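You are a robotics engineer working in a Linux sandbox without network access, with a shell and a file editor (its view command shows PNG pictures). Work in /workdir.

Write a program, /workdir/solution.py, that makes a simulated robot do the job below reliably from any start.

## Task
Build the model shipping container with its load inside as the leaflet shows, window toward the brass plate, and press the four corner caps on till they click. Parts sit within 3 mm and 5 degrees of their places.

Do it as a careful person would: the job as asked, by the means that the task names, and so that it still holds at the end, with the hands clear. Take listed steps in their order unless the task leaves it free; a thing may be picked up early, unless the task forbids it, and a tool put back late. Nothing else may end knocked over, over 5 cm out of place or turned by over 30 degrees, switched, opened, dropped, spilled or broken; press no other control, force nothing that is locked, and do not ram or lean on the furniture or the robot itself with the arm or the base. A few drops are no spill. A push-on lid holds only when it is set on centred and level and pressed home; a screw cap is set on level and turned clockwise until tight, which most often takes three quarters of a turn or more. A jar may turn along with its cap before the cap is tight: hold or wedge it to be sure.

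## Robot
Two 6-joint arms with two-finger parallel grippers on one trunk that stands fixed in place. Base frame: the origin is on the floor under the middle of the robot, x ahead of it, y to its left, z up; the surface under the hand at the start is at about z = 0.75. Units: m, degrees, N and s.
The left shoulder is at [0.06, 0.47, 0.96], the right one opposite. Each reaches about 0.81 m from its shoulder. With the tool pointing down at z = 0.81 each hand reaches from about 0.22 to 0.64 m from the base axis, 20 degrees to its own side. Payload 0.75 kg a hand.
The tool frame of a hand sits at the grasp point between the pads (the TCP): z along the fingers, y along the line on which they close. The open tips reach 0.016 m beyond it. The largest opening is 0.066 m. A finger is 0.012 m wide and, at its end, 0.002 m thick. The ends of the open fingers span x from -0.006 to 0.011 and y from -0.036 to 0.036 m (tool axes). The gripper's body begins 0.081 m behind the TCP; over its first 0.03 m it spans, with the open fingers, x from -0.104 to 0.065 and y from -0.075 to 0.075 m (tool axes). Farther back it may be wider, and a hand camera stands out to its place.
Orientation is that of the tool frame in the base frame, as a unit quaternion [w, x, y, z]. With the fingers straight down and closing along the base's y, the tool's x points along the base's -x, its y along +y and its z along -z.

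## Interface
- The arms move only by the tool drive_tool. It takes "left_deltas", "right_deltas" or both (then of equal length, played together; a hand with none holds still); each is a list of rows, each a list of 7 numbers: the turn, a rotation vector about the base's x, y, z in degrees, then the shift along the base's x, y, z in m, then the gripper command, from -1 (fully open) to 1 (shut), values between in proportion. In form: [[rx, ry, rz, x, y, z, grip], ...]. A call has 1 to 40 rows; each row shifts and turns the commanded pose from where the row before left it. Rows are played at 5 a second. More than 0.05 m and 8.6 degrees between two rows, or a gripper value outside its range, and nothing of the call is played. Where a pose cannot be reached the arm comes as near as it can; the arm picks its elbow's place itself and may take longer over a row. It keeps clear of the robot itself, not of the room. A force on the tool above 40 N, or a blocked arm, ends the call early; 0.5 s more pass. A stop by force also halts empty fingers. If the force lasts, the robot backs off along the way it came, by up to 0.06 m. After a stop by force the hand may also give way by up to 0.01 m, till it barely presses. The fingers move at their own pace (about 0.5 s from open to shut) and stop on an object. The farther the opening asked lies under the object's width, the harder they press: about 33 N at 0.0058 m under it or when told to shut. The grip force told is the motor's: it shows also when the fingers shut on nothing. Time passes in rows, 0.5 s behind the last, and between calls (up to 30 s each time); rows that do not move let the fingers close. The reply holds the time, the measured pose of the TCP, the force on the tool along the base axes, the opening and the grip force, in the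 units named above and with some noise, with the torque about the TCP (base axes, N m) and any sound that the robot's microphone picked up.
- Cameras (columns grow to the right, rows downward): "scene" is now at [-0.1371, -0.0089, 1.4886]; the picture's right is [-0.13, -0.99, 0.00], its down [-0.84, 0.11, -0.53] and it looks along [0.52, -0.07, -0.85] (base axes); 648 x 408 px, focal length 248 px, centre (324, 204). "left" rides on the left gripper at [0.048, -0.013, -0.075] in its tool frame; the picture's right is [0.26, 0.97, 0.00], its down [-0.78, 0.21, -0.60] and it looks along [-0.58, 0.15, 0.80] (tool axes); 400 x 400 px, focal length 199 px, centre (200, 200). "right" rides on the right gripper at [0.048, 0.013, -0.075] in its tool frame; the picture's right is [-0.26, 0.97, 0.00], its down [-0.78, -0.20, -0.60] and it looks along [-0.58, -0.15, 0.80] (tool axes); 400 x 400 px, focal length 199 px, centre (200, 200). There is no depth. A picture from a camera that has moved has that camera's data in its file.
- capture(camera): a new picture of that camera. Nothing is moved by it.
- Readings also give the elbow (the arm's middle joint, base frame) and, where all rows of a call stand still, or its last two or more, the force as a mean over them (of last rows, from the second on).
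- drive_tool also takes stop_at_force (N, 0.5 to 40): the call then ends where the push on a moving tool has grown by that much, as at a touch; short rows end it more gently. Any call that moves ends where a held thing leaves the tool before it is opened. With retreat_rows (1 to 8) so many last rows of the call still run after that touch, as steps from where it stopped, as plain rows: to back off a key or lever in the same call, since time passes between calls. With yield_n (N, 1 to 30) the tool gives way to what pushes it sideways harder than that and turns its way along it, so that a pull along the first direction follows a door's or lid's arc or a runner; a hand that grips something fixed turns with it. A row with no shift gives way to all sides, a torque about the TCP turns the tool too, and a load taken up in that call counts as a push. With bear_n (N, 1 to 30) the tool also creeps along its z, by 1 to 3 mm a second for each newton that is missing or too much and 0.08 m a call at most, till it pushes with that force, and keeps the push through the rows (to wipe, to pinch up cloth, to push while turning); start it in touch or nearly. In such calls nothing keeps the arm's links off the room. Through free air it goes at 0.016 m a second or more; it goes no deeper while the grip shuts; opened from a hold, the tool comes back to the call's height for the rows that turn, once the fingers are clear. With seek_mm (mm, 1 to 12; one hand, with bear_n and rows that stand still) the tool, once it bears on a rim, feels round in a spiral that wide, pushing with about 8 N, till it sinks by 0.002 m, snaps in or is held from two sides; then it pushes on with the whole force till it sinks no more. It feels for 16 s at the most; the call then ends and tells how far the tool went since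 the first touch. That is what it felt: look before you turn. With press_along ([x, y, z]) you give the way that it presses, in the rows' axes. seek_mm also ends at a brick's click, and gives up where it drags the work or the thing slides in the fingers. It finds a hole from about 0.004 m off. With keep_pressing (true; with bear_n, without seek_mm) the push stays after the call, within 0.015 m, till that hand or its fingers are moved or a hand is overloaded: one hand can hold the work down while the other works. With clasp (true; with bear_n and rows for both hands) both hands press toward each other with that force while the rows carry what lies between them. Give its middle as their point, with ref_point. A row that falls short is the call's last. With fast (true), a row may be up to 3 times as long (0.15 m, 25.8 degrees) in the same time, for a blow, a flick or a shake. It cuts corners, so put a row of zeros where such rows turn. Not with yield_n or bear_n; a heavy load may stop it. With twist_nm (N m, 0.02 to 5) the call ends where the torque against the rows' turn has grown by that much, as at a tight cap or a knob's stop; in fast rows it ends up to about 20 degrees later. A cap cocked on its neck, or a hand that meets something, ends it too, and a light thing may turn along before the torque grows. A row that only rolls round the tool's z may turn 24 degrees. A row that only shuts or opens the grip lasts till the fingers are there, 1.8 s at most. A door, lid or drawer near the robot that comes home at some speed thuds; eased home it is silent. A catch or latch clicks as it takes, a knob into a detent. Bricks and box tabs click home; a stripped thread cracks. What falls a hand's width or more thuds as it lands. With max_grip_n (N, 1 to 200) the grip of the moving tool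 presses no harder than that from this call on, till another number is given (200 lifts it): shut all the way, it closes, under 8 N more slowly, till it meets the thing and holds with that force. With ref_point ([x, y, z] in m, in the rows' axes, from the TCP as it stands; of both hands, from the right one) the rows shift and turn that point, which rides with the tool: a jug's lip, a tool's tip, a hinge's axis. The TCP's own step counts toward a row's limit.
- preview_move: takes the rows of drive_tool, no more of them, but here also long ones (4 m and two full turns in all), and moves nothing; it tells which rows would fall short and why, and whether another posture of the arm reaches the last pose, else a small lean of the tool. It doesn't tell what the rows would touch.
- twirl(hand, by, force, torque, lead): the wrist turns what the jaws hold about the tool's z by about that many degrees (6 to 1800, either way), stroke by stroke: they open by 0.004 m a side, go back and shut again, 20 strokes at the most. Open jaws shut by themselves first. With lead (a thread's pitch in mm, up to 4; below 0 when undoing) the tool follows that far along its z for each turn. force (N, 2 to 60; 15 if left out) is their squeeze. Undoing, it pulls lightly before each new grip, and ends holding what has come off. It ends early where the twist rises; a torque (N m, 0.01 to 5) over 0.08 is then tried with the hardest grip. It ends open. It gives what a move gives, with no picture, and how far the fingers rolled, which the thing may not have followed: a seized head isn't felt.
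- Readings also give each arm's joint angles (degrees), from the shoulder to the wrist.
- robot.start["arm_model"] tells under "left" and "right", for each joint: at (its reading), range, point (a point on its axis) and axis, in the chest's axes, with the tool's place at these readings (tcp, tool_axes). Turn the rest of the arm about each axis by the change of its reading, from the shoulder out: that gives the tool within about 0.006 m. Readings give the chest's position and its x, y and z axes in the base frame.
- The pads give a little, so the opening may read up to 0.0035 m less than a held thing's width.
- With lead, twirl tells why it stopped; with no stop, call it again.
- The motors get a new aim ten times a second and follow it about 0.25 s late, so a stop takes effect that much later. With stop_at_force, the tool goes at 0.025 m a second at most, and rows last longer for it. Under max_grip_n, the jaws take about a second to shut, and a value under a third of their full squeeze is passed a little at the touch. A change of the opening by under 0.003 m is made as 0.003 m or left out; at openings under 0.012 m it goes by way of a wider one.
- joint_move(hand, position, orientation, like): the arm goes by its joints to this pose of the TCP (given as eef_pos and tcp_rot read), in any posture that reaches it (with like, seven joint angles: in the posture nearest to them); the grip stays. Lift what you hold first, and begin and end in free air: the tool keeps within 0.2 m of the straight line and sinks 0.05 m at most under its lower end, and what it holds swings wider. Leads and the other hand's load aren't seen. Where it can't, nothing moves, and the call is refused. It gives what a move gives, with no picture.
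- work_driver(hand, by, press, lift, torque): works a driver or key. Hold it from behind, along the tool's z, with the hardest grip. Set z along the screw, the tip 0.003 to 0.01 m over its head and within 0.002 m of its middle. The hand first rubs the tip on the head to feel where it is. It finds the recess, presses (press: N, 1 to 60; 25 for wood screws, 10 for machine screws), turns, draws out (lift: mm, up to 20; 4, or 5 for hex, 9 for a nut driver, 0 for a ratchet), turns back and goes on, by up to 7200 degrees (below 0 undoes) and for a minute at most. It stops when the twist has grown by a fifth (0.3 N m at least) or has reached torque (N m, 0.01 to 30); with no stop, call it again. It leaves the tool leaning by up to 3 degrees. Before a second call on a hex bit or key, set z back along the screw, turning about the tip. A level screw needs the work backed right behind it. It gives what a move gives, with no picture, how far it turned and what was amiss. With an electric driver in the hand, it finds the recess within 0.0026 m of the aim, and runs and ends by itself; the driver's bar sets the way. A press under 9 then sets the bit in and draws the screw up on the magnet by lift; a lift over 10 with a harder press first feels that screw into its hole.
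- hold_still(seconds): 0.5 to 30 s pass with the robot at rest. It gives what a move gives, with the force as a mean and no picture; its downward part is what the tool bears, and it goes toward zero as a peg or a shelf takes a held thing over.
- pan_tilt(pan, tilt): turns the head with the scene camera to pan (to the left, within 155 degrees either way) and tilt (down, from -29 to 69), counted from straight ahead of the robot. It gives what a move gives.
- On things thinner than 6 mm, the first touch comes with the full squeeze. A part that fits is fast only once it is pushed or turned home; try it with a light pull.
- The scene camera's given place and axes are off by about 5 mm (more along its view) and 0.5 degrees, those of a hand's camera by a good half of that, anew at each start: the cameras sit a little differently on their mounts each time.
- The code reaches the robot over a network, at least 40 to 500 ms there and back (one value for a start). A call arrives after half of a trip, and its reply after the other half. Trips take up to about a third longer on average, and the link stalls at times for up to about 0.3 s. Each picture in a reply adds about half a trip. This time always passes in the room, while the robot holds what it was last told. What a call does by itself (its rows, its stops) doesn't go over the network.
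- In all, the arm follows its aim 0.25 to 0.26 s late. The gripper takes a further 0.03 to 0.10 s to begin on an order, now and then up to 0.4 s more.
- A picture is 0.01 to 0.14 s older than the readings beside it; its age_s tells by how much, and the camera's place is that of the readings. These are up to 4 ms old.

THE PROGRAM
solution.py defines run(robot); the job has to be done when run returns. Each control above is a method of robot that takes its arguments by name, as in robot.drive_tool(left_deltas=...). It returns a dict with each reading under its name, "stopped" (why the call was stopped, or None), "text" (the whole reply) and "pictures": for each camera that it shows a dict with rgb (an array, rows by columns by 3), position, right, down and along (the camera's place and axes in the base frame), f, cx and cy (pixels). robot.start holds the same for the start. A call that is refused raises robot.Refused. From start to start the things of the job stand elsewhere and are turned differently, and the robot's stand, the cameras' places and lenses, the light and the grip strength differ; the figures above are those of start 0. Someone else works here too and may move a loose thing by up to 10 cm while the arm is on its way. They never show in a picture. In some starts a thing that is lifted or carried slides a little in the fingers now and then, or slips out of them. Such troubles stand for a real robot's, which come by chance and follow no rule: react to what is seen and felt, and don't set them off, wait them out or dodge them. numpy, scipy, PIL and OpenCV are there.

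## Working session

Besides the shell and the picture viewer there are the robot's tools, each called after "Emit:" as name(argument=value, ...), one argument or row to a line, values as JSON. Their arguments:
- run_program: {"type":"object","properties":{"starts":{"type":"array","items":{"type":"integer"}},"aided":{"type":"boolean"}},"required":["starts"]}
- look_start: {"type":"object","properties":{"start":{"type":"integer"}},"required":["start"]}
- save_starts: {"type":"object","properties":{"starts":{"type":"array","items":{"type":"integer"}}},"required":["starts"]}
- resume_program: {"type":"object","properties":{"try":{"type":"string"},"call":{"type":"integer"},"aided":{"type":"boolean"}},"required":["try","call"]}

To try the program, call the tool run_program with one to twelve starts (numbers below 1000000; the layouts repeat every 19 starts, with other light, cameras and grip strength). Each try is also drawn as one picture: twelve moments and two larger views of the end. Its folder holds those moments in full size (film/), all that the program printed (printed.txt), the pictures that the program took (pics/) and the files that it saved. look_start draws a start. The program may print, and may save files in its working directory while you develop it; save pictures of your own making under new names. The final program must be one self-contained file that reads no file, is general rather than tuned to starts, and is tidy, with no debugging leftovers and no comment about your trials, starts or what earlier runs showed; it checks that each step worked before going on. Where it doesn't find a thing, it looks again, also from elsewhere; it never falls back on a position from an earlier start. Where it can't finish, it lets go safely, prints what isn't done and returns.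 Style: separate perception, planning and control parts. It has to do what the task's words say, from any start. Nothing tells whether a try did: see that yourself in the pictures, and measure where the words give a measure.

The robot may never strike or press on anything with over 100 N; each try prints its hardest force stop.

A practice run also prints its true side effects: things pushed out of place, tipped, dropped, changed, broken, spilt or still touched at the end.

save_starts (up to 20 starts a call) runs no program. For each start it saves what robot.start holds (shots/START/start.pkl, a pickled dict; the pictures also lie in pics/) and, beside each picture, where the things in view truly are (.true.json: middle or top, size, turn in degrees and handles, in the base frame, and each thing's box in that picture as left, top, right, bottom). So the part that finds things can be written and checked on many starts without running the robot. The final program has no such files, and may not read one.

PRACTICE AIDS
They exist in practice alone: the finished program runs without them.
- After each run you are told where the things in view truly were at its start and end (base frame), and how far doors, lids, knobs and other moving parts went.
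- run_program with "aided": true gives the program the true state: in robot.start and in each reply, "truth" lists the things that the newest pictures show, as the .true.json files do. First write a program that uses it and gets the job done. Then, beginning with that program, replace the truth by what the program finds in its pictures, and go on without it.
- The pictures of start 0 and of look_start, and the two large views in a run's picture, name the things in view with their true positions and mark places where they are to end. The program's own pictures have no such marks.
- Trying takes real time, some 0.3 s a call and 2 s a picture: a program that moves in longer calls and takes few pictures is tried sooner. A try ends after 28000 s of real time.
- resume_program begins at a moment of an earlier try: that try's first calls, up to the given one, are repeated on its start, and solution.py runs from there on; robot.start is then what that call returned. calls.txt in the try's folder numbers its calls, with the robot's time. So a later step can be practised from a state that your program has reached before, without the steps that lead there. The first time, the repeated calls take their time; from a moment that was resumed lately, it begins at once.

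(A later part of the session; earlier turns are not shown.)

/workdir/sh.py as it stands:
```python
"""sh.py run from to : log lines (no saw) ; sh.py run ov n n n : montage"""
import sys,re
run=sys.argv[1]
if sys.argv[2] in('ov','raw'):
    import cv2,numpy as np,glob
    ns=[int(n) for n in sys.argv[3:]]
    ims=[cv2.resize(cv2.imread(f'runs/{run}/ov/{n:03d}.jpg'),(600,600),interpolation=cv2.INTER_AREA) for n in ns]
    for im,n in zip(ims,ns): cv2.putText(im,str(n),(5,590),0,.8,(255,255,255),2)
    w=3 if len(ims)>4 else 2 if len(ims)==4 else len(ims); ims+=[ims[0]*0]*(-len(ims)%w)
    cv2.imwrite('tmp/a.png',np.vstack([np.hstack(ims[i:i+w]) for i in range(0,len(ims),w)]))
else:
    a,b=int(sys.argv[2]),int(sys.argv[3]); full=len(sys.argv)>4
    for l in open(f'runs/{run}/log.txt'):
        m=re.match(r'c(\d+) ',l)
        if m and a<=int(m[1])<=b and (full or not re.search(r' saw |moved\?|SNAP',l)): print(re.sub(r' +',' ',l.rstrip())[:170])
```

Emit:
run_program(
  starts=[31,33,34,35,36,37,38,40,44,47,48,51],
  aided=true,
)

```text
start 31: the program ran to its end; ended at 1659 s after 715 calls; force stops 0; side effects: none; picture: runs/020_start31/film.png
truly, at the start (base frame, m): model plinth middle [0.497, -0.054, 0.811], turned -91.0 degrees; model pallet middle [0.364, 0.372, 0.77], turned -146.0 degrees; model pallet middle [0.383, 0.288, 0.77], turned 83.0 degrees; model pallet middle [0.443, -0.272, 0.77], turned -84.0 degrees; model fruit bin middle [0.328, 0.15, 0.778], turned -158.0 degrees; model fruit bin middle [0.436, -0.341, 0.778], turned 85.0 degrees; model marble block middle [0.474, -0.404, 0.785], turned -112.0 degrees; model drum middle [0.335, -0.252, 0.786], turned 76.0 degrees; corner post middle [0.455, 0.357, 0.804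], turned -92.0 degrees; corner post middle [0.533, -0.455, 0.804], turned -84.0 degrees; corner post middle [0.454, 0.304, 0.804], turned -92.0 degrees; corner post middle [0.526, -0.386, 0.804], turned -84.0 degrees; long ribbed wall middle [0.622, -0.345, 0.796], turned -84.0 degrees; short ribbed wall middle [0.45, 0.169, 0.796], turned -92.0 degrees; door panel middle [0.514, -0.281, 0.796], turned -84.0 degrees; window panel middle [0.572, -0.35, 0.796], turned -84.0 degrees
truly, at the end (base frame, m): model plinth middle [0.367, -0.034, 0.811], turned -74.0 degrees; model pallet middle [0.349, 0.027, 0.776], turned -164.0 degrees; model pallet middle [0.367, -0.034, 0.776], turned 16.0 degrees; model pallet middle [0.385, -0.095, 0.776], turned -74.0 degrees; model fruit bin middle [0.349, 0.028, 0.795], turned 106.0 degrees; model marble block middle [0.367, -0.034, 0.802], turned -74.0 degrees; model drum middle [0.385, -0.095, 0.803], turned 87.0 degrees; corner post middle [0.294, 0.062, 0.815], turned -164.0 degrees; corner post middle [0.357, -0.154, 0.815], turned -74.0 degrees; window panel middle [0.326, -0.046, 0.815], turned -74.0 degrees; container roof middle [0.367, -0.033, 0.869], turned -74.0 degrees; corner cap middle [0.377, 0.087, 0.87], turned 143.0 degrees; corner cap middle [0.44, -0.13, 0.87], turned -52.0 degrees; corner cap middle [0.358, -0.154, 0.87], turned 128.0 degrees; corner cap middle [0.294, 0.063, 0.87], turned -77.0 degrees; right model board middle [0.496, -0.359, 0.763], turned -84.0 degrees
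c107 While sliding the plinth, the fingers do not pass the rod.
c715 The container is built.
calls 715 pics 190 clock 1659.0 cpu 95

start 33: the program ran to its end; ended at 1969 s after 823 calls; force stops 0; side effects: none; picture: runs/020_start33/film.png
truly, at the start (base frame, m): model plinth middle [0.501, 0.016, 0.811], turned 26.0 degrees; model pallet middle [0.34, 0.486, 0.768], turned 27.0 degrees; model pallet middle [0.406, 0.306, 0.77], turned -12.0 degrees; model pallet middle [0.412, -0.187, 0.77], turned -75.0 degrees; model fruit bin middle [0.322, 0.192, 0.766], turned 170.0 degrees; model fruit bin middle [0.426, -0.263, 0.778], turned -136.0 degrees; model marble block middle [0.424, -0.332, 0.785], turned -90.0 degrees; model drum middle [0.334, -0.185, 0.786], turned 99.0 degrees; corner post middle [0.458, 0.458, 0.804], turned -90.0 degrees; corner post middle [0.494, -0.351, 0.804], turned -90.0 degrees; corner post middle [0.458, 0.405, 0.804], turned -90.0 degrees; corner post middle [0.494, -0.281, 0.804], turned -90.0 degrees; long ribbed wall middle [0.594, -0.252, 0.796], turned -90.0 degrees; short ribbed wall middle [0.458, 0.27, 0.796], turned -90.0 degrees; door panel middle [0.495, -0.176, 0.796], turned -90.0 degrees; window panel middle [0.544, -0.251, 0.796], turned -90.0 degrees
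truly, at the end (base frame, m): model plinth middle [0.381, -0.007, 0.811], turned -1.0 degrees; model pallet middle [0.381, -0.007, 0.776], turned -91.0 degrees; model pallet middle [0.316, -0.006, 0.776], turned -91.0 degrees; model pallet middle [0.445, -0.007, 0.776], turned -91.0 degrees; model fruit bin middle [0.317, -0.006, 0.823], turned 0.0 degrees; model fruit bin middle [0.317, -0.006, 0.795], turned -90.0 degrees; model marble block middle [0.381, -0.007, 0.802], turned -1.0 degrees; model drum middle [0.445, -0.007, 0.803], turned 116.0 degrees; corner post middle [0.495, 0.034, 0.815], turned 86.0 degrees; corner post middle [0.267, -0.047, 0.815], turned -1.0 degrees; corner post middle [0.269, 0.038, 0.815], turned 171.0 degrees; corner post middle [0.493, -0.051, 0.815], turned -1.0 degrees; long ribbed wall middle [0.387, 0.125, 0.752], turned -174.0 degrees; short ribbed wall middle [0.267, -0.004, 0.815], turned -91.0 degrees; door panel middle [0.495, -0.176, 0.796], turned -90.0 degrees; window panel middle [0.544, -0.251, 0.796], turned -90.0 degrees
c300 Trouble: the left arm was stopped (stopped in row 6 (left hand): the held thing left the tool; the commanded pose is now the measured one).
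c324 Trouble: the left arm was stopped (stopped in row 10 (left hand): the held thing left the tool; the commanded pose is now the measured one).
c637 Trouble: the model has been moved.
c804 Trouble: no grip brings the long wall to its place.
c807 Trouble: no grip brings the long wall to its place.
c809 Trouble: no grip brings the long wall to its place.
c811 Trouble: no grip brings the long wall to its place.
c812 Trouble: no grip brings the long wall to its place.
c813 Trouble: no grip brings the long wall to its place.
c814 Trouble: no grip brings the long wall to its place.
c815 Trouble: no grip brings the long wall to its place.
c816 Trouble: no grip brings the long wall to its place.
c817 Trouble: no grip brings the long wall to its place.
c818 Trouble: no grip brings the long wall to its place.
c819 Trouble: no grip brings the long wall to its place.
c820 Trouble: no grip brings the long wall to its place.
c821 Trouble: no grip brings the long wall to its place.
c823 Not done: long wall, window, door, roof, cap, cap, cap, cap.
calls 823 pics 255 clock 1968.9 cpu 150

start 34: the program ran to its end; ended at 1913 s after 758 calls; force stops 0; side effects: none; picture: runs/020_start34/film.png
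truly, at the start (base frame, m): model plinth middle [0.521, -0.049, 0.811], turned -99.0 degrees; model pallet middle [0.335, 0.364, 0.77], turned 51.0 degrees; model pallet middle [0.34, 0.252, 0.77], turned 73.0 degrees; model pallet middle [0.466, -0.248, 0.77], turned 96.0 degrees; model fruit bin middle [0.309, 0.134, 0.772], turned 171.0 degrees; model fruit bin middle [0.438, -0.346, 0.778], turned -90.0 degrees; model marble block middle [0.438, -0.432, 0.785], turned -90.0 degrees; model drum middle [0.361, -0.224, 0.786], turned -29.0 degrees; corner post middle [0.458, 0.358, 0.804], turned -90.0 degrees; corner post middle [0.508, -0.45, 0.804], turned -90.0 degrees; corner post middle [0.458, 0.305, 0.804], turned -90.0 degrees; corner post middle [0.508, -0.38, 0.804], turned -90.0 degrees; long ribbed wall middle [0.608, -0.35, 0.796], turned -90.0 degrees; short ribbed wall middle [0.458, 0.17, 0.796], turned -90.0 degrees; door panel middle [0.508, -0.275, 0.796], turned -90.0 degrees; window panel middle [0.558, -0.35, 0.796], turned -90.0 degrees
truly, at the end (base frame, m): model plinth middle [0.371, -0.045, 0.811], turned -100.0 degrees; model pallet middle [0.371, -0.045, 0.776], turned -100.0 degrees; model pallet middle [0.382, 0.018, 0.776], turned -10.0 degrees; model pallet middle [0.361, -0.108, 0.776], turned 170.0 degrees; model fruit bin middle [0.382, 0.018, 0.795], turned -10.0 degrees; model marble block middle [0.372, -0.045, 0.802], turned -10.0 degrees; model drum middle [0.36, -0.109, 0.803], turned -15.0 degrees; corner post middle [0.349, 0.074, 0.815], turned 170.0 degrees; corner post middle [0.31, -0.149, 0.815], turned -10.0 degrees; window panel middle [0.329, -0.038, 0.815], turned -100.0 degrees; container roof middle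 [0.372, -0.045, 0.869], turned -100.0 degrees; corner cap middle [0.31, -0.149, 0.87], turned 123.0 degrees; corner cap middle [0.394, -0.164, 0.87], turned 55.0 degrees; corner cap middle [0.348, 0.074, 0.87], turned -118.0 degrees; right model board middle [0.48, -0.351, 0.763], turned -90.0 degrees; left model board middle [0.478, 0.25, 0.763], turned -90.0 degrees
c758 The container is built.
calls 758 pics 193 clock 1912.5 cpu 108

start 35: the program ran to its end; ended at 1907 s after 802 calls; force stops 0; side effects: none; picture: runs/020_start35/film.png
truly, at the start (base frame, m): model plinth middle [0.503, -0.01, 0.811], turned -23.0 degrees; model pallet middle [0.34, 0.398, 0.77], turned 104.0 degrees; model pallet middle [0.334, 0.29, 0.77], turned -72.0 degrees; model pallet middle [0.465, -0.209, 0.77], turned -18.0 degrees; model fruit bin middle [0.358, 0.175, 0.778], turned 67.0 degrees; model fruit bin middle [0.439, -0.286, 0.778], turned -92.0 degrees; model marble block middle [0.436, -0.372, 0.785], turned -92.0 degrees; model drum middle [0.363, -0.196, 0.786], turned -92.0 degrees; corner post middle [0.434, 0.389, 0.804], turned -90.0 degrees; corner post middle [0.506, -0.392, 0.804], turned -92.0 degrees; corner post middle [0.435, 0.336, 0.804], turned -90.0 degrees; corner post middle [0.508, -0.322, 0.804], turned -92.0 degrees; long ribbed wall middle [0.609, -0.295, 0.796], turned -92.0 degrees; short ribbed wall middle [0.435, 0.201, 0.796], turned -90.0 degrees; door panel middle [0.511, -0.217, 0.796], turned -92.0 degrees; window panel middle [0.559, -0.294, 0.796], turned -92.0 degrees
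truly, at the end (base frame, m): model plinth middle [0.397, -0.05, 0.811], turned -14.0 degrees; corner post middle [0.297, 0.018, 0.815], turned 167.0 degrees; corner post middle [0.517, -0.035, 0.815], turned 166.0 degrees; corner post middle [0.278, -0.065, 0.815], turned 167.0 degrees; long ribbed wall middle [0.407, -0.008, 0.815], turned 166.0 degrees; short ribbed wall middle [0.288, -0.024, 0.815], turned -103.0 degrees; container roof middle [0.398, -0.051, 0.869], turned -14.0 degrees; corner cap middle [0.298, 0.018, 0.87], turned -41.0 degrees; corner cap middle [0.497, -0.119, 0.87], turned -65.0 degrees; corner cap middle [0.277, -0.066, 0.87], turned 121.0 degrees; corner cap middle [0.332, -0.449, 0.757], turned -22.0 degrees; left model board middle [0.455, 0.281, 0.763], turned -90.0 degrees; right model board middle [0.479, -0.291, 0.763], turned -92.0 degrees
c771 Trouble: no grip brings the cap to its place.
c774 Trouble: no grip brings the cap to its place.
c776 Trouble: no grip brings the cap to its place.
c778 Trouble: no grip brings the cap to its place.
c780 Trouble: no grip brings the cap to its place.
c782 Trouble: no grip brings the cap to its place.
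c784 Trouble: no grip brings the cap to its place.
c786 Trouble: no grip brings the cap to its place.
c787 Trouble: no grip brings the cap to its place.
c789 Trouble: no grip brings the cap to its place.
c791 Trouble: no grip brings the cap to its place.
c793 Trouble: no grip brings the cap to its place.
c795 Trouble: no grip brings the cap to its place.
c797 Trouble: no grip brings the cap to its place.
c799 Trouble: no grip brings the cap to its place.
c802 Not done: cap.
calls 802 pics 203 clock 1907.0 cpu 284

start 36: the program ran to its end; ended at 1955 s after 794 calls; force stops 0; side effects: none; picture: runs/020_start36/film.png
truly, at the start (base frame, m): model plinth middle [0.508, -0.105, 0.811], turned -84.0 degrees; model pallet middle [0.368, 0.259, 0.77], turned 120.0 degrees; model pallet middle [0.43, 0.122, 0.77], turned -21.0 degrees; model pallet middle [0.354, -0.518, 0.77], turned 14.0 degrees; model fruit bin middle [0.357, 0.087, 0.778], turned -13.0 degrees; model fruit bin middle [0.438, -0.396, 0.778], turned -90.0 degrees; model marble block middle [0.438, -0.482, 0.785], turned -90.0 degrees; model drum middle [0.396, -0.331, 0.786], turned -118.0 degrees; corner post middle [0.474, 0.294, 0.804], turned -89.0 degrees; corner post middle [0.508, -0.5, 0.804], turned -90.0 degrees; corner post middle [0.475, 0.241, 0.804], turned -89.0 degrees; corner post middle [0.508, -0.43, 0.804], turned -90.0 degrees; long ribbed wall middle [0.608, -0.4, 0.796], turned -90.0 degrees; short ribbed wall middle [0.478, 0.106, 0.796], turned -89.0 degrees; door panel middle [0.508, -0.325, 0.796], turned -90.0 degrees; window panel middle [0.558, -0.4, 0.796], turned -90.0 degrees
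truly, at the end (base frame, m): model plinth middle [0.377, -0.094, 0.811], turned -87.0 degrees; model pallet middle [0.374, -0.029, 0.776], turned 93.0 degrees; model pallet middle [0.377, -0.094, 0.776], turned -88.0 degrees; model pallet middle [0.38, -0.157, 0.776], turned 3.0 degrees; model fruit bin middle [0.374, -0.03, 0.795], turned 3.0 degrees; model marble block middle [0.377, -0.093, 0.802], turned 2.0 degrees; model drum middle [0.38, -0.157, 0.803], turned -88.0 degrees; corner post middle [0.329, 0.017, 0.815], turned -178.0 degrees; corner post middle [0.339, -0.208, 0.815], turned -87.0 degrees; window panel middle [0.334, -0.096, 0.815], turned -87.0 degrees; container roof middle [0.376, -0.093, 0.869], turned -87.0 degrees; corner cap middle [0.415, 0.021, 0.87], turned -12.0 degrees; corner cap middle [0.425, -0.205, 0.87], turned -113.0 degrees; corner cap middle [0.339, -0.209, 0.87], turned -45.0 degrees; corner cap middle [0.329, 0.017, 0.87], turned -21.0 degrees; right model board middle [0.483, -0.4, 0.763], turned -90.0 degrees
c794 The container is built.
calls 794 pics 199 clock 1955.3 cpu 103

start 37: the program ran to its end; ended at 2138 s after 919 calls; force stops 0; side effects: none; picture: runs/020_start37/film.png
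truly, at the start (base frame, m): model plinth middle [0.455, -0.105, 0.811], turned -97.0 degrees; model pallet middle [0.299, 0.303, 0.77], turned -110.0 degrees; model pallet middle [0.331, 0.218, 0.77], turned -70.0 degrees; model pallet middle [0.388, -0.308, 0.77], turned -90.0 degrees; model fruit bin middle [0.328, 0.142, 0.778], turned -22.0 degrees; model fruit bin middle [0.388, -0.396, 0.778], turned -90.0 degrees; model marble block middle [0.413, -0.472, 0.785], turned -7.0 degrees; model drum middle [0.232, -0.49, 0.768], turned -89.0 degrees; corner post middle [0.408, 0.308, 0.804], turned -90.0 degrees; corner post middle [0.458, -0.5, 0.804], turned -90.0 degrees; corner post middle [0.408, 0.255, 0.804], turned -90.0 degrees; corner post middle [0.458, -0.43, 0.804], turned -90.0 degrees; long ribbed wall middle [0.558, -0.4, 0.796], turned -90.0 degrees; short ribbed wall middle [0.408, 0.12, 0.796], turned -90.0 degrees; door panel middle [0.458, -0.325, 0.796], turned -90.0 degrees; window panel middle [0.508, -0.4, 0.796], turned -90.0 degrees
truly, at the end (base frame, m): model plinth middle [0.378, -0.085, 0.811], turned -74.0 degrees; model pallet middle [0.378, -0.085, 0.776], turned -74.0 degrees; model pallet middle [0.36, -0.024, 0.776], turned -74.0 degrees; model pallet middle [0.396, -0.146, 0.776], turned -74.0 degrees; model fruit bin middle [0.36, -0.023, 0.795], turned -73.0 degrees; model marble block middle [0.378, -0.084, 0.802], turned 16.0 degrees; model drum middle [0.395, -0.146, 0.803], turned -82.0 degrees; corner post middle [0.388, 0.035, 0.815], turned -164.0 degrees; corner post middle [0.451, -0.181, 0.815], turned -74.0 degrees; corner post middle [0.305, 0.011, 0.815], turned -164.0 degrees; corner post middle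 [0.369, -0.205, 0.815], turned -74.0 degrees; long ribbed wall middle [0.42, -0.073, 0.815], turned -74.0 degrees; door panel middle [0.41, -0.193, 0.815], turned -164.0 degrees; window panel middle [0.337, -0.097, 0.815], turned -74.0 degrees; container roof middle [0.379, -0.085, 0.869], turned -74.0 degrees; corner cap middle [0.388, 0.036, 0.87], turned 166.0 degrees
c600 Trying again, as the long wall is stuck.
c919 The container is built.
calls 919 pics 228 clock 2138.2 cpu 133

start 38: the program ran to its end; ended at 1975 s after 778 calls; force stops 0; side effects: none; picture: runs/020_start38/film.png
truly, at the start (base frame, m): model plinth middle [0.552, -0.051, 0.811], turned -96.0 degrees; model pallet middle [0.372, 0.29, 0.77], turned -28.0 degrees; model pallet middle [0.356, 0.107, 0.766], turned 1.0 degrees; model pallet middle [0.437, -0.262, 0.77], turned -90.0 degrees; model fruit bin middle [0.345, 0.206, 0.778], turned -118.0 degrees; model fruit bin middle [0.437, -0.35, 0.778], turned -90.0 degrees; model marble block middle [0.462, -0.421, 0.785], turned -88.0 degrees; model drum middle [0.376, -0.243, 0.786], turned -4.0 degrees; corner post middle [0.458, 0.358, 0.804], turned -90.0 degrees; corner post middle [0.508, -0.453, 0.804], turned -90.0 degrees; corner post middle [0.458, 0.305, 0.804], turned -90.0 degrees; corner post middle [0.507, -0.383, 0.804], turned -90.0 degrees; long ribbed wall middle [0.607, -0.353, 0.796], turned -90.0 degrees; short ribbed wall middle [0.458, 0.17, 0.796], turned -90.0 degrees; door panel middle [0.507, -0.278, 0.796], turned -90.0 degrees; window panel middle [0.557, -0.353, 0.796], turned -90.0 degrees
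truly, at the end (base frame, m): model plinth middle [0.36, -0.035, 0.811], turned -89.0 degrees; model pallet middle [0.359, 0.03, 0.776], turned -89.0 degrees; model pallet middle [0.36, -0.035, 0.776], turned 1.0 degrees; model pallet middle [0.362, -0.098, 0.776], turned 2.0 degrees; model fruit bin middle [0.359, 0.029, 0.795], turned 1.0 degrees; model marble block middle [0.36, -0.034, 0.802], turned 1.0 degrees; model drum middle [0.362, -0.098, 0.803], turned 11.0 degrees; corner post middle [0.315, 0.077, 0.815], turned -179.0 degrees; corner post middle [0.32, -0.148, 0.815], turned 1.0 degrees; window panel middle [0.317, -0.035, 0.815], turned -89.0 degrees; container roof middle [0.36, -0.034, 0.869], turned -89.0 degrees; corner cap middle [0.401, 0.079, 0.87], turned -121.0 degrees; corner cap middle [0.315, 0.077, 0.87], turned 164.0 degrees; corner cap middle [0.32, -0.148, 0.87], turned 58.0 degrees; corner cap middle [0.406, -0.147, 0.87], turned 145.0 degrees; right model board middle [0.478, -0.353, 0.763], turned -90.0 degrees
c73 While sliding the plinth, the model has been moved.
c778 The container is built.
calls 778 pics 194 clock 1974.8 cpu 109

start 40: the program ran to its end; ended at 3187 s after 1270 calls; force stops 0; side effects: ct window is still touched; picture: runs/020_start40/film.png
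truly, at the start (base frame, m): model plinth middle [0.5, 0.017, 0.811], turned 22.0 degrees; model pallet middle [0.367, 0.463, 0.768], turned -59.0 degrees; model pallet middle [0.333, 0.296, 0.77], turned -171.0 degrees; model pallet middle [0.425, -0.163, 0.77], turned -78.0 degrees; model fruit bin middle [0.558, 0.255, 0.778], turned -175.0 degrees; model fruit bin middle [0.438, -0.246, 0.778], turned -90.0 degrees; model marble block middle [0.441, -0.304, 0.785], turned 97.0 degrees; model drum middle [0.36, -0.158, 0.786], turned -90.0 degrees; corner post middle [0.425, 0.443, 0.804], turned -83.0 degrees; corner post middle [0.508, -0.35, 0.804], turned -90.0 degrees; corner post middle [0.432, 0.39, 0.804], turned -83.0 degrees; corner post middle [0.508, -0.28, 0.804], turned -90.0 degrees; long ribbed wall middle [0.608, -0.25, 0.796], turned -90.0 degrees; short ribbed wall middle [0.449, 0.256, 0.796], turned -83.0 degrees; door panel middle [0.508, -0.175, 0.796], turned -90.0 degrees; window panel middle [0.558, -0.25, 0.796], turned -90.0 degrees
truly, at the end (base frame, m): model plinth middle [0.374, -0.052, 0.811], turned 12.0 degrees; model pallet middle [0.374, -0.052, 0.776], turned 101.0 degrees; model pallet middle [0.308, -0.068, 0.78], turned 109.0 degrees; model pallet middle [0.437, -0.04, 0.776], turned -78.0 degrees; model fruit bin middle [0.311, -0.065, 0.799], turned 109.0 degrees; model fruit bin middle [0.313, -0.062, 0.827], turned 18.0 degrees; model marble block middle [0.373, -0.052, 0.802], turned -168.0 degrees; model drum middle [0.436, -0.04, 0.803], turned -78.0 degrees; corner post middle [0.255, -0.033, 0.815], turned -160.0 degrees; corner post middle [0.272, -0.117, 0.815], turned 20.0 degrees; corner post middle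 [0.476, 0.012, 0.815], turned 3.0 degrees; corner post middle [0.493, -0.072, 0.815], turned -86.0 degrees; long ribbed wall middle [0.366, -0.009, 0.815], turned -169.0 degrees; short ribbed wall middle [0.263, -0.075, 0.815], turned -80.0 degrees; door panel middle [0.527, 0.046, 0.759], turned -151.0 degrees; window panel middle [0.414, -0.488, 1.061], turned -164.0 degrees
c617 Trouble: the door does not sit right.
c907 Trying again, as the model has been moved.
c928 Trouble: the plinth is not to be made out.
c932 Trying again, as the model has been moved.
c947 Trying again, as the model has been moved.
c960 Trying again, as the model has been moved.
c978 Trying again, as the door sits badly in the fingers.
c1090 Trouble: no grip brings the door to its place.
c1110 Trouble: no grip brings the door to its place.
c1130 Trouble: no grip brings the door to its place.
c1150 Trouble: no grip brings the door to its place.
c1170 Trouble: no grip brings the door to its place.
c1190 Trouble: no grip brings the door to its place.
c1210 Trouble: no grip brings the door to its place.
c1230 Trouble: no grip brings the door to its place.
c1250 Trouble: no grip brings the door to its place.
c1270 Not done: door, roof, cap, cap, cap, cap.
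calls 1270 pics 429 clock 3186.4 cpu 252

start 44: the program ran to its end; ended at 1931 s after 885 calls; force stops 0; side effects: none; picture: runs/020_start44/film.png
truly, at the start (base frame, m): model plinth middle [0.464, -0.118, 0.811], turned 2.0 degrees; model pallet middle [0.322, 0.263, 0.77], turned 52.0 degrees; model pallet middle [0.329, 0.168, 0.77], turned -76.0 degrees; model pallet middle [0.367, -0.31, 0.766], turned -89.0 degrees; model fruit bin middle [0.309, 0.074, 0.778], turned -177.0 degrees; model fruit bin middle [0.406, -0.423, 0.778], turned -163.0 degrees; model marble block middle [0.388, -0.532, 0.785], turned -90.0 degrees; model drum middle [0.282, -0.344, 0.786], turned -157.0 degrees; corner post middle [0.419, 0.254, 0.804], turned -90.0 degrees; corner post middle [0.458, -0.55, 0.804], turned -90.0 degrees; corner post middle [0.42, 0.201, 0.804], turned -90.0 degrees; corner post middle [0.458, -0.48, 0.804], turned -90.0 degrees; long ribbed wall middle [0.558, -0.45, 0.796], turned -90.0 degrees; short ribbed wall middle [0.42, 0.066, 0.796], turned -90.0 degrees; door panel middle [0.458, -0.375, 0.796], turned -90.0 degrees; window panel middle [0.508, -0.45, 0.796], turned -90.0 degrees
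truly, at the end (base frame, m): model plinth middle [0.355, -0.067, 0.811], turned -22.0 degrees; corner post middle [0.235, -0.064, 0.815], turned 158.0 degrees; corner post middle [0.444, -0.149, 0.815], turned -22.0 degrees; corner post middle [0.267, 0.015, 0.815], turned -112.0 degrees; corner post middle [0.476, -0.07, 0.815], turned -22.0 degrees; long ribbed wall middle [0.371, -0.027, 0.815], turned 158.0 degrees; short ribbed wall middle [0.25, -0.025, 0.815], turned -112.0 degrees; window panel middle [0.339, -0.107, 0.815], turned 158.0 degrees; container roof middle [0.354, -0.067, 0.869], turned 158.0 degrees; corner cap middle [0.267, 0.015, 0.87], turned -141.0 degrees; corner cap middle [0.444, -0.15, 0.87], turned 35.0 degrees; corner cap middle [0.476, -0.07, 0.87], turned 90.0 degrees; corner cap middle [0.234, -0.064, 0.87], turned 141.0 degrees; right model board middle [0.428, -0.45, 0.763], turned -90.0 degrees
c218 Trouble: the right arm was stopped (stopped in row 10 (right hand): the held thing left the tool; the commanded pose is now the measured one).
c298 Trouble: the right arm was stopped (stopped in row 8 (right hand): the held thing left the tool; the commanded pose is now the measured one).
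c885 The container is built.
calls 885 pics 223 clock 1930.8 cpu 124

start 47: the program ran to its end; ended at 2838 s after 1132 calls; force stops 0; side effects: none; picture: runs/020_start47/film.png
truly, at the start (base frame, m): model plinth middle [0.493, -0.15, 0.811], turned -90.0 degrees; model pallet middle [0.35, 0.234, 0.77], turned -25.0 degrees; model pallet middle [0.378, 0.154, 0.77], turned -90.0 degrees; model pallet middle [0.318, -0.31, 0.766], turned 114.0 degrees; model fruit bin middle [0.318, 0.055, 0.775], turned 37.0 degrees; model fruit bin middle [0.425, -0.465, 0.778], turned 92.0 degrees; model marble block middle [0.432, -0.554, 0.785], turned 27.0 degrees; model drum middle [0.375, -0.386, 0.786], turned -93.0 degrees; corner post middle [0.458, 0.258, 0.804], turned -90.0 degrees; corner post middle [0.508, -0.55, 0.804], turned -90.0 degrees; corner post middle [0.458, 0.205, 0.804], turned -90.0 degrees; corner post middle [0.508, -0.48, 0.804], turned -90.0 degrees; long ribbed wall middle [0.608, -0.45, 0.796], turned -90.0 degrees; short ribbed wall middle [0.458, 0.07, 0.796], turned -90.0 degrees; door panel middle [0.508, -0.375, 0.796], turned -90.0 degrees; window panel middle [0.558, -0.45, 0.796], turned -90.0 degrees
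truly, at the end (base frame, m): model plinth middle [0.355, -0.122, 0.811], turned -93.0 degrees; model pallet middle [0.355, -0.122, 0.776], turned 177.0 degrees; model pallet middle [0.359, -0.058, 0.776], turned -4.0 degrees; model pallet middle [0.351, -0.185, 0.776], turned -3.0 degrees; model fruit bin middle [0.358, -0.059, 0.795], turned 87.0 degrees; model fruit bin middle [0.358, -0.058, 0.823], turned 177.0 degrees; model marble block middle [0.355, -0.122, 0.802], turned 87.0 degrees; model drum middle [0.351, -0.185, 0.803], turned -66.0 degrees; corner post middle [0.405, -0.012, 0.815], turned 177.0 degrees; corner post middle [0.392, -0.237, 0.815], turned -94.0 degrees; corner post middle [0.319, -0.007, 0.815], turned -175.0 degrees; corner post middle [0.305, -0.232, 0.815], turned -2.0 degrees; long ribbed wall middle [0.398, -0.124, 0.815], turned -94.0 degrees; short ribbed wall middle [0.362, -0.009, 0.815], turned -5.0 degrees; door panel middle [0.349, -0.235, 0.815], turned 176.0 degrees; window panel middle [0.551, -0.45, 0.778], turned 87.0 degrees
c77 While sliding the plinth, the model has been moved.
c575 Trying again, as the model has been moved.
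c583 Trouble: the model has been moved.
c608 Trying again, as the window has slid in the fingers.
c807 Trouble: the fingers missed the window.
c927 Trouble: the fingers missed the window.
c947 Trouble: the fingers missed the window.
c1112 Trouble: no grip brings the window to its place.
c1114 Trouble: no grip brings the window to its place.
c1116 Trouble: no grip brings the window to its place.
c1118 Trouble: no grip brings the window to its place.
c1120 Trouble: no grip brings the window to its place.
c1122 Trouble: no grip brings the window to its place.
c1124 Trouble: no grip brings the window to its place.
c1126 Trouble: no grip brings the window to its place.
c1128 Trouble: no grip brings the window to its place.
c1130 Trouble: no grip brings the window to its place.
c1132 Not done: window, roof, cap, cap, cap, cap.
calls 1132 pics 380 clock 2838.2 cpu 190

start 48: the program ran to its end; ended at 2124 s after 833 calls; force stops 0; side effects: none; picture: runs/020_start48/film.png
truly, at the start (base frame, m): model plinth middle [0.505, 0.055, 0.811], turned -97.0 degrees; model pallet middle [0.335, 0.431, 0.769], turned 66.0 degrees; model pallet middle [0.356, 0.335, 0.77], turned -23.0 degrees; model pallet middle [0.434, -0.154, 0.77], turned -88.0 degrees; model fruit bin middle [0.57, 0.268, 0.778], turned 83.0 degrees; model fruit bin middle [0.456, -0.253, 0.778], turned 93.0 degrees; model marble block middle [0.462, -0.33, 0.785], turned -60.0 degrees; model drum middle [0.354, -0.218, 0.786], turned -125.0 degrees; corner post middle [0.469, 0.457, 0.804], turned -91.0 degrees; corner post middle [0.512, -0.343, 0.804], turned -88.0 degrees; corner post middle [0.468, 0.404, 0.804], turned -91.0 degrees; corner post middle [0.509,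 -0.273, 0.804], turned -88.0 degrees; long ribbed wall middle [0.608, -0.239, 0.796], turned -88.0 degrees; short ribbed wall middle [0.466, 0.269, 0.796], turned -91.0 degrees; door panel middle [0.505, -0.168, 0.796], turned -88.0 degrees; window panel middle [0.558, -0.241, 0.796], turned -88.0 degrees
truly, at the end (base frame, m): model plinth middle [0.331, 0.033, 0.811], turned -90.0 degrees; model pallet middle [0.331, 0.033, 0.776], turned 90.0 degrees; model pallet middle [0.332, 0.096, 0.776], turned -90.0 degrees; model pallet middle [0.331, -0.032, 0.776], turned 0.0 degrees; model fruit bin middle [0.331, 0.097, 0.795], turned -180.0 degrees; model marble block middle [0.332, 0.033, 0.802], turned 0.0 degrees; corner post middle [0.288, 0.145, 0.815], turned 180.0 degrees; corner post middle [0.288, -0.08, 0.815], turned 0.0 degrees; window panel middle [0.288, 0.033, 0.815], turned -90.0 degrees; container roof middle [0.331, 0.033, 0.869], turned 90.0 degrees; corner cap middle [0.374, 0.146, 0.87], turned 102.0 degrees; corner cap middle [0.288, 0.146, 0.87], turned -103.0 degrees; corner cap middle [0.374, -0.08, 0.87], turned 31.0 degrees; corner cap middle [0.288, -0.08, 0.87], turned 85.0 degrees; left model board middle [0.488, 0.349, 0.763], turned -91.0 degrees; right model board middle [0.477, -0.245, 0.763], turned -88.0 degrees
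c557 Trouble: the window does not sit right.
c723 Trouble: the right arm was stopped (stopped in row 6 (right hand): the held thing left the tool; the commanded pose is now the measured one).
c833 The container is built.
calls 833 pics 211 clock 2124.2 cpu 108

start 51: the program ran to its end; ended at 1700 s after 748 calls; force stops 0; side effects: none; picture: runs/020_start51/film.png
truly, at the start (base frame, m): model plinth middle [0.492, -0.058, 0.811], turned -93.0 degrees; model pallet middle [0.33, 0.322, 0.768], turned -113.0 degrees; model pallet middle [0.325, 0.206, 0.769], turned 64.0 degrees; model pallet middle [0.337, -0.313, 0.77], turned -70.0 degrees; model fruit bin middle [0.306, 0.111, 0.772], turned 126.0 degrees; model fruit bin middle [0.438, -0.346, 0.778], turned -90.0 degrees; model marble block middle [0.43, -0.433, 0.785], turned 83.0 degrees; model drum middle [0.373, -0.172, 0.768], turned 3.0 degrees; corner post middle [0.466, 0.343, 0.804], turned -93.0 degrees; corner post middle [0.508, -0.45, 0.804], turned -90.0 degrees; corner post middle [0.463, 0.29, 0.804], turned -93.0 degrees; corner post middle [0.508, -0.38, 0.804], turned -90.0 degrees; long ribbed wall middle [0.608, -0.35, 0.796], turned -90.0 degrees; short ribbed wall middle [0.456, 0.156, 0.796], turned -93.0 degrees; door panel middle [0.508, -0.275, 0.796], turned -90.0 degrees; window panel middle [0.558, -0.35, 0.796], turned -90.0 degrees
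truly, at the end (base frame, m): model plinth middle [0.391, -0.056, 0.811], turned -57.0 degrees; model pallet middle [0.39, -0.055, 0.776], turned 33.0 degrees; model pallet middle [0.356, -0.002, 0.776], turned 33.0 degrees; model pallet middle [0.426, -0.11, 0.776], turned -57.0 degrees; model fruit bin middle [0.356, -0.002, 0.795], turned 122.0 degrees; model fruit bin middle [0.356, -0.002, 0.823], turned -57.0 degrees; model marble block middle [0.39, -0.055, 0.802], turned 123.0 degrees; model drum middle [0.426, -0.11, 0.803], turned 99.0 degrees; corner post middle [0.294, 0.016, 0.815], turned -139.0 degrees; corner post middle [0.488, -0.127, 0.815], turned -57.0 degrees; corner post middle [0.366, 0.063, 0.815], turned -147.0 degrees; corner post middle [0.415, -0.174, 0.815], turned -58.0 degrees; long ribbed wall middle [0.427, -0.032, 0.815], turned -57.0 degrees; short ribbed wall middle [0.33, 0.04, 0.815], turned -149.0 degrees; door panel middle [0.451, -0.151, 0.815], turned -147.0 degrees; window panel middle [0.557, -0.359, 0.778], turned 86.0 degrees
c632 Trying again, as the model has been moved.
c640 Trouble: the model has been moved.
c686 Trouble: no grip brings the window to its place.
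c688 Trouble: no grip brings the window to its place.
c690 Trouble: no grip brings the window to its place.
c692 Trouble: no grip brings the window to its place.
c729 Trouble: no grip brings the window to its place.
c731 Trouble: no grip brings the window to its place.
c733 Trouble: no grip brings the window to its place.
c735 Trouble: no grip brings the window to its place.
c737 Trouble: no grip brings the window to its place.
c739 Trouble: no grip brings the window to its place.
c741 Trouble: no grip brings the window to its place.
c743 Trouble: no grip brings the window to its place.
c745 Trouble: no grip brings the window to its place.
c746 Trouble: no grip brings the window to its place.
c748 Not done: window, roof, cap, cap, cap, cap.
calls 748 pics 206 clock 1699.7 cpu 120
```

```bash
cd /workdir; python3 sh.py 020_start51 605 690 f | cut -c1-190
```

```text
c606 p160 t1381 saw r long :0.31/90 plint:0.95/137 marbl:0.99/32 palle:0.66/17 palle:0.90/15 palle:0.84/19 bin:0.82/17 drum:0.67/31 bin:0.82/14 11
c606 p160 t1381 saw r plint:0.91/138 long :1.00/90 marbl:0.97/32 palle:0.82/19 palle:0.80/15 palle:0.76/22 bin:0.81/17 drum:0.74/34 bin:0.82/14 11
c606 p160 t1381 track 0.931 [ 0.79 372. ] [ 0.83 381. ]
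c606 p160 t1381 saw l door:0.37/17 plint:0.90/231 board:0.52/88 short:1.00/44 post:0.90/96 post:0.91/126 post:0.76/82 marbl:0.87/11 palle:0.60/14 drum:0.91/16 bin:0.90/66
c606 p160 t1381 saw r windo*:0.91/278 1
c606 p160 t1381 saw l windo*:0.76/445 1
c606 p160 t1381 saw r windo*:0.91/281 1
c606 p160 t1381 saw l windo*:0.76/446 1
c606 p160 t1381 reconsider window 2 [1.71 0.82] [1.6 0.81]
c606 p160 t1381 lined up window 2 [ 0.13 -0.13 0.15 1.33 0.86 3.14]
c612 p160 t1392 settled 5 [ 0.06 -0.02 -0.02 -0.22 0.17 -0.98]
c614 p162 t1392 saw r plint:0.90/134 long :1.00/85 marbl:1.00/32 palle:0.76/18 palle:0.48/16 palle:0.81/22 bin:0.79/17 drum:0.46/34 bin:0.82/10 11
c614 p162 t1392 saw l door:0.41/18 plint:0.87/224 board:0.57/90 short:1.00/43 post:0.88/86 post:0.92/126 post:0.79/81 marbl:0.99/11 palle:0.64/15 drum:0.89/17 bin:0.97/66
c614 p162 t1392 saw r windo*:0.92/281 1
c614 p162 t1392 saw l windo*:0.75/439 1
c614 p162 t1392 saw r windo*:0.93/284 1
c614 p162 t1392 saw l windo*:0.76/437 1
c614 p162 t1392 reconsider window 2 [1.71 0.81] [1.61 0.82]
c615 p162 t1395 settled 1 [ 0.243 0.043 -0.043 -0.128 0.292 0.174]
c617 p164 t1395 saw r drum:0.40/34 plint:0.90/134 long :1.00/85 marbl:1.00/32 palle:0.81/18 palle:0.48/16 palle:0.70/22 bin:0.78/17 bin:0.76/10 11
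c617 p164 t1395 saw r drum:0.44/33 plint:0.90/134 long :1.00/85 marbl:1.00/32 palle:0.89/15 palle:0.48/16 palle:0.77/20 bin:0.79/17 bin:0.75/10 11
c617 p164 t1395 track 0.910 [ 0.79 368. ] [ 0.74 362. ]
c617 p164 t1395 saw l plint:0.87/224 board:0.52/90 short:1.00/43 post:0.89/86 post:0.90/126 post:0.79/81 marbl:0.94/11 palle:0.58/15 drum:0.94/17 bin:0.99/66 11
c617 p164 t1395 saw r windo*:0.91/281 1
c617 p164 t1395 saw l windo*:0.79/438 1
c617 p164 t1395 saw r windo*:0.95/287 1
c617 p164 t1395 saw l windo*:0.82/439 1
c617 p164 t1395 reconsider window 2 [1.73 0.83] [1.69 0.87]
c623 p164 t1406 settled 5 [ 0.38 0. 0.01 -0.05 1.21 -0.23]
c624 p164 t1408 dip window [ 0.42 0.07 -0.01 0.02 1.11 0.19]
c625 p164 t1410 dip window [-0.17 -0.18 -0.17 1.28 0.49 -5.56]
c627 p164 t1417 lower window 0 [ 1.63 0.28 -0.77 7.95 7.67 62.5 ]
c628 p164 t1421 lower window 4 [ 1.42 0.24 -0.74 4.43 5.94 43.8 ]
c629 p164 t1424 lower window 8 [ 0.69 0.21 -0.51 0.82 2.9 15.74]
c630 p164 t1427 lower window 12 [ 0.9 0.21 -0.54 -0.08 3.45 8.09]
c631 p165 t1427 saw r drum:0.34/56 plint:0.65/204 long :1.00/36 marbl:0.56/68 palle:0.72/36 palle:0.47/51 7
c631 p165 t1427 saw r drum:0.43/55 palle:0.45/49 plint:0.66/204 long :1.00/36 marbl:0.55/66 palle:0.70/30 7
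c631 p165 t1427 track 0.898 [ 0.59 451. ] [ 0.54 440. ]
c632 p165 t1431 PRINT Trying again, as the model has been moved.
c635 p166 t1443 saw l short:0.47/44 plint:0.93/364 long :0.77/97 post:0.70/132 post:0.93/79 post:0.95/92 marbl:0.92/44 palle:0.95/33 palle:0.74/39 palle:0.81/39 bin:0.77/
c640 p168 t1458 saw r long :0.16/92 palle:0.15/12 palle:0.36/19 bin:0.32/15 plint:0.72/137 marbl:0.97/29 palle:0.69/19 drum:0.51/25 bin:0.55/11 11
c640 p168 t1458 saw r long :0.17/92 palle:0.15/12 palle:0.41/20 bin:0.30/16 plint:0.72/137 marbl:0.97/29 palle:0.69/19 drum:0.55/25 bin:0.50/12 11
c640 p168 t1458 track 0.898 [ 0.54 359. ] [ 0.49 362. ]
c640 p168 t1458 PRINT Trouble: the model has been moved.
c646 p170 t1480 saw r door:0.13/47 board:1.00/48 2
c646 p170 t1480 saw l door:0.43/44 plint:0.90/158 long :0.85/44 post:0.93/45 post:0.96/126 drum:0.77/13 7
c646 p170 t1480 saw r windo*:0.82/281 1
c646 p170 t1480 saw l windo*:0.28/186 1
c646 p170 t1480 saw r windo*:0.84/282 1
c646 p170 t1480 saw l windo*:0.38/160 1
c646 p170 t1480 reconsider window 2 [0.92 0.6 ] [1.23 0.67]
c646 p170 t1480 lined up window 2 [ -0.19 -19.18 -0.47 17.82 0.52 21.14]
c651 p172 t1494 saw r door:0.27/103 cap:0.24/18 3
c651 p172 t1494 saw l plint:0.83/161 long :0.84/45 post:0.96/50 post:0.95/126 door:0.49/44 drum:0.79/14 7
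c651 p172 t1494 saw r windo*:0.74/362 1
c651 p172 t1494 saw l windo*:0.32/218 1
c651 p172 t1494 saw r windo*:0.85/349 1
c651 p172 t1494 saw l windo*:0.43/224 1
c651 p172 t1494 reconsider window 2 [1.11 0.58] [1.18 0.68]
c651 p172 t1494 lined up window 2 [ -1.16 7.73 0.83 -13.13 -2.34 7.89]
c656 p174 t1507 saw r door:0.21/86 cap:0.22/15 3
c656 p174 t1507 saw l door:0.38/54 plint:0.86/141 long :0.90/41 post:0.95/21 post:0.97/126 drum:0.86/7 7
c656 p174 t1507 saw r windo*:0.80/348 1
c656 p174 t1507 saw l windo*:0.36/224 1
c656 p174 t1507 saw r windo*:0.91/345 1
c656 p174 t1507 saw l windo*:0.31/223 1
c656 p174 t1507 reconsider window 2 [1.27 0.63] [1.18 0.67]
c656 p174 t1507 lined up window 2 [ 0.047 -0.55 -0.053 0.253 -0.621 -0.181]
c662 p174 t1518 settled 5 [-0.024 -0.187 0.133 0.698 0.063 0.212]
c664 p176 t1518 saw r door:0.32/80 cap:0.31/8 3
c664 p176 t1518 saw l plint:0.85/141 long :0.89/41 post:0.95/21 post:0.97/126 door:0.45/54 drum:0.83/6 7
c664 p176 t1518 saw r windo*:0.80/351 1
c664 p176 t1518 saw l windo*:0.41/222 1
c664 p176 t1518 saw r windo*:0.90/348 1
c664 p176 t1518 saw l windo*:0.42/223 1
c664 p176 t1518 reconsider window 2 [1.3 0.64] [1.22 0.71]
c665 p176 t1520 dip window [ 0.5 -0.12 -0.07 0.4 2.12 -3.48]
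c666 p176 t1523 lower window 0 [-0.05 -0.01 -0.02 -0.03 -0.7 0.91]
c671 p177 t1536 saw r plint:0.90/382 long :0.98/160 short:0.93/33 post:0.64/92 post:0.91/81 post:0.92/148 marbl:0.85/62 palle:0.99/68 palle:0.66/36 palle:0.81/61 bin:0.91
c673 p178 t1540 saw r door:0.26/64 plint:0.91/169 long :1.00/9 post:0.95/105 post:0.88/105 palle:0.98/38 drum:0.89/27 8
c675 p179 t1546 saw r door:0.24/70 board:0.93/101 2
c677 p180 t1552 saw r door:0.34/64 plint:0.86/64 long :0.75/40 post:0.97/92 post:0.97/89 6
c677 p180 t1552 saw r windo:0.60/123 1
c677 p180 t1552 saw r windo:0.70/189 1
c677 p180 t1552 saw r windo:0.52/229 1
c677 p180 t1552 saw r windo:0.62/230 1
c677 p180 t1552 saw r windo:0.50/325 1
c677 p180 t1552 saw r windo:0.57/334 1
c677 p180 t1552 saw r windo:0.77/304 1
c677 p180 t1552 saw r windo:0.36/440 1
c677 p180 t1552 saw r windo:0.28/227 1
c677 p180 t1552 saw r windo:0.55/225 1
c677 p180 t1552 saw r windo:0.50/6 1
c677 p180 t1552 saw r windo:0.61/123 1
c677 p180 t1552 saw r windo:0.72/189 1
c677 p180 t1552 found window 0.765 0.531 [ 0.594 -0.345 0.79 ] 31.786
c677 p180 t1552 plan direct 1.375
c677 p180 t1552 move window right [ 0.594 -0.345 0.79 ] 31.786 True
c680 p181 t1561 saw r windo:0.42/451 post:1.00/7 4
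c682 p182 t1565 saw r long :0.33/12 door:0.34/27 plint:0.86/42 post:0.95/149 6
c684 p183 t1572 saw r board:0.80/168 door:0.65/87 2
c686 p184 t1579 saw r door:0.44/64 cap:0.07/7 plint:0.80/176 long :0.80/44 post:0.97/104 post:0.74/88 palle:0.72/18 drum:0.94/16 9
c686 p184 t1579 saw r windo:0.46/316 1
c686 p184 t1579 saw r windo:0.54/345 1
c686 p184 t1579 saw r windo:0.36/403 1
c686 p184 t1579 saw r windo:0.44/276 1
c686 p184 t1579 saw r windo:0.35/255 1
c686 p184 t1579 saw r windo:0.59/242 1
c686 p184 t1579 saw r windo:0.33/354 1
c686 p184 t1579 saw r windo:0.38/271 1
c686 p184 t1579 saw r windo:0.44/451 1
c686 p184 t1579 saw r windo:0.29/260 1
c686 p184 t1579 saw r windo:0.31/353 1
c686 p184 t1579 saw r windo:0.40/265 1
c686 p184 t1579 saw r windo:0.45/317 1
c686 p184 t1579 saw r windo:0.54/344 1
c686 p184 t1579 found window 0.773 0.487 [ 0.558 -0.359 0.777] 71.491
c686 p184 t1579 plan direct inf
c686 p184 t1579 plan direct inf
c686 p184 t1579 PRINT Trouble: no grip brings the window to its place.
c688 p185 t1587 saw r plint:0.88/426 long :0.99/166 short:1.00/33 post:1.00/8 post:0.74/92 post:0.96/81 post:0.93/148 marbl:0.81/62 palle:0.96/56 palle:0.71/36 palle:0.81
c688 p185 t1587 plan direct inf
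c688 p185 t1587 plan direct inf
c688 p185 t1587 PRINT Trouble: no grip brings the window to its place.
c690 p186 t1590 saw r plint:0.89/447 long :0.98/168 short:0.83/36 post:0.88/16 post:0.73/91 post:0.97/82 post:0.94/146 marbl:0.90/62 palle:1.00/64 palle:0.79/48 palle:0.8
c690 p186 t1590 plan direct inf
c690 p186 t1590 plan direct inf
c690 p186 t1590 PRINT Trouble: no grip brings the window to its place.
```

```bash
cd /workdir && cat tr.py ts.py; python3 ts.py 020_start51 window 600 680 | head -40; python3 tr.py 020_start51 620 634 right plinth; python3 sh.py 020_start51 ov 163 164 165 167 168 170
```

```text
"""tr.py run from to [name] : readings and truth"""
from rp import *
S=stream(sys.argv[1]); a,b=int(sys.argv[2]),int(sys.argv[3]); hand=sys.argv[4]; name=sys.argv[5] if len(sys.argv)>5 else None; last=None
for c,ctl,kw,r,t in S:
    if a<=c<=b:
        if 'left_eef_pos' in r: print(c,'t%.1f'%r['clock'],ctl[:5],len(kw.get(hand+'_deltas',[])),(np.array(r[hand+'_eef_pos'])*1000).round(1),r[hand+'_contact_force'],r[hand+'_gripper_width'],r[hand+'_finger_force'],(r['stopped'] or '')[:60])
        elif name and t:
            o=[(x['centre'],x['yaw'],x['tilt']) for x in t if name in x['name']]; print(c,'   ',[x for x in o if x not in (last or [])]); last=(last or [])+o
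"""ts.py run name from to: changes of the true pose against the plinth"""
from rp import *
S=stream(sys.argv[1]); name=sys.argv[2]; a,b=int(sys.argv[3]),int(sys.argv[4]); last={}; P=None
for c,ctl,kw,r,t in S:
    for x in t or []:
        if 'plinth' in x['name']: P=x
    for x in t or []:
        if name in x['name'] and a<=c<=b:
            an=np.radians(P['yaw']); d=np.array(x['centre'])-P['centre']; co,s=np.cos(an),np.sin(an); q=np.array([co*d[0]+s*d[1],-s*d[0]+co*d[1],d[2]])*1e3
            if abs(q[0])>140 or abs(q[1])>70 or q[2]>70: continue
            k=tuple(np.round(q[:2]/40).astype(int)); v=np.r_[q,(x['yaw']-P['yaw']+45)%90-45,x['tilt']]
            if k not in last or np.abs(v-last[k]).max()>1.6: last[k]=v; print('c%d'%c,v.round(1))
c627 [  1.9 -39.4  67.   -1.   12. ]
c630 [  1.3 -40.2  65.   -1.   13. ]
620 t1400.9 drive 5 [352.1 -79.1 943.4] [0.4, 0.9, -0.4] 0.0032 17.7 
621 t1402.5 drive 5 [352.9 -78.2 944. ] [2.9, 3.6, -0.2] 0.0032 18.1 
622 t1404.1 drive 5 [352.8 -78.7 944. ] [0.8, -0.1, -1.2] 0.0032 18.2 
623 t1405.7 drive 5 [352.8 -78.3 944.1] [1.5, 1.4, 0.0] 0.0032 17.9 
624 t1407.8 drive 7 [352.7 -78.6 942.5] [-1.4, -2.7, 1.2] 0.0032 17.9 
625 t1409.8 drive 7 [353.4 -79.2 936.7] [2.1, 2.5, 0.9] 0.0032 17.8 
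626 t1414.4 drive 0 [353.2 -79.5 936.4] [2.4, 2.6, 0.9] 0.0032 18.4 
627 t1417.4 drive 12 [361.4 -83.2 919.3] [-1.5, -6.8, 17.0] 0.004 21.0 
628 t1420.7 drive 13 [358.4 -81.1 900.5] [-1.4, -4.5, 14.2] 0.004 17.7 
629 t1424.2 drive 12 [355.  -79.2 872.4] [0.6, -0.7, 4.5] 0.0032 18.1 
630 t1426.6 drive 9 [354.8 -78.4 864.7] [-1.5, -1.9, 6.1] 0.0032 18.6 
631     [([0.391, -0.056, 0.811], -57.0, 0)]
632 t1431.4 drive 18 [354.2 -77.5 957.9] [1.6, 1.6, 0.1] 0.0032 18.0 
633 t1437.6 drive 27 [ 358.  -502.2 1051.9] [0.9, 0.5, -0.4] 0.0032 18.3 
634 t1442.7 drive 0 [ 358.  -502.2 1051.9] [0.4, -0.4, -1.0] 0.0032 18.1 [ WARN:0@0.033] global loadsave.cpp:275 findDecoder imread_('runs/020_start51/ov/168.jpg'): can't open/read file: check file path/integrity
Traceback (most recent call last):
  File "/workdir/sh.py", line 7, in <module>
    ims=[cv2.resize(cv2.imread(f'runs/{run}/ov/{n:03d}.jpg'),(600,600),interpolation=cv2.INTER_AREA) for n in ns]
         ~~~~~~~~~~^^^^^^^^^^^^^^^^^^^^^^^^^^^^^^^^^^^^^^^^^^^^^^^^^^^^^^^^^^^^^^^^^^^^^^^^^^^^^^^^^
cv2.error: OpenCV(4.12.0) /io/opencv/modules/imgproc/src/resize.cpp:4208: error: (-215:Assertion failed) !ssize.empty() in function 'resize'
```

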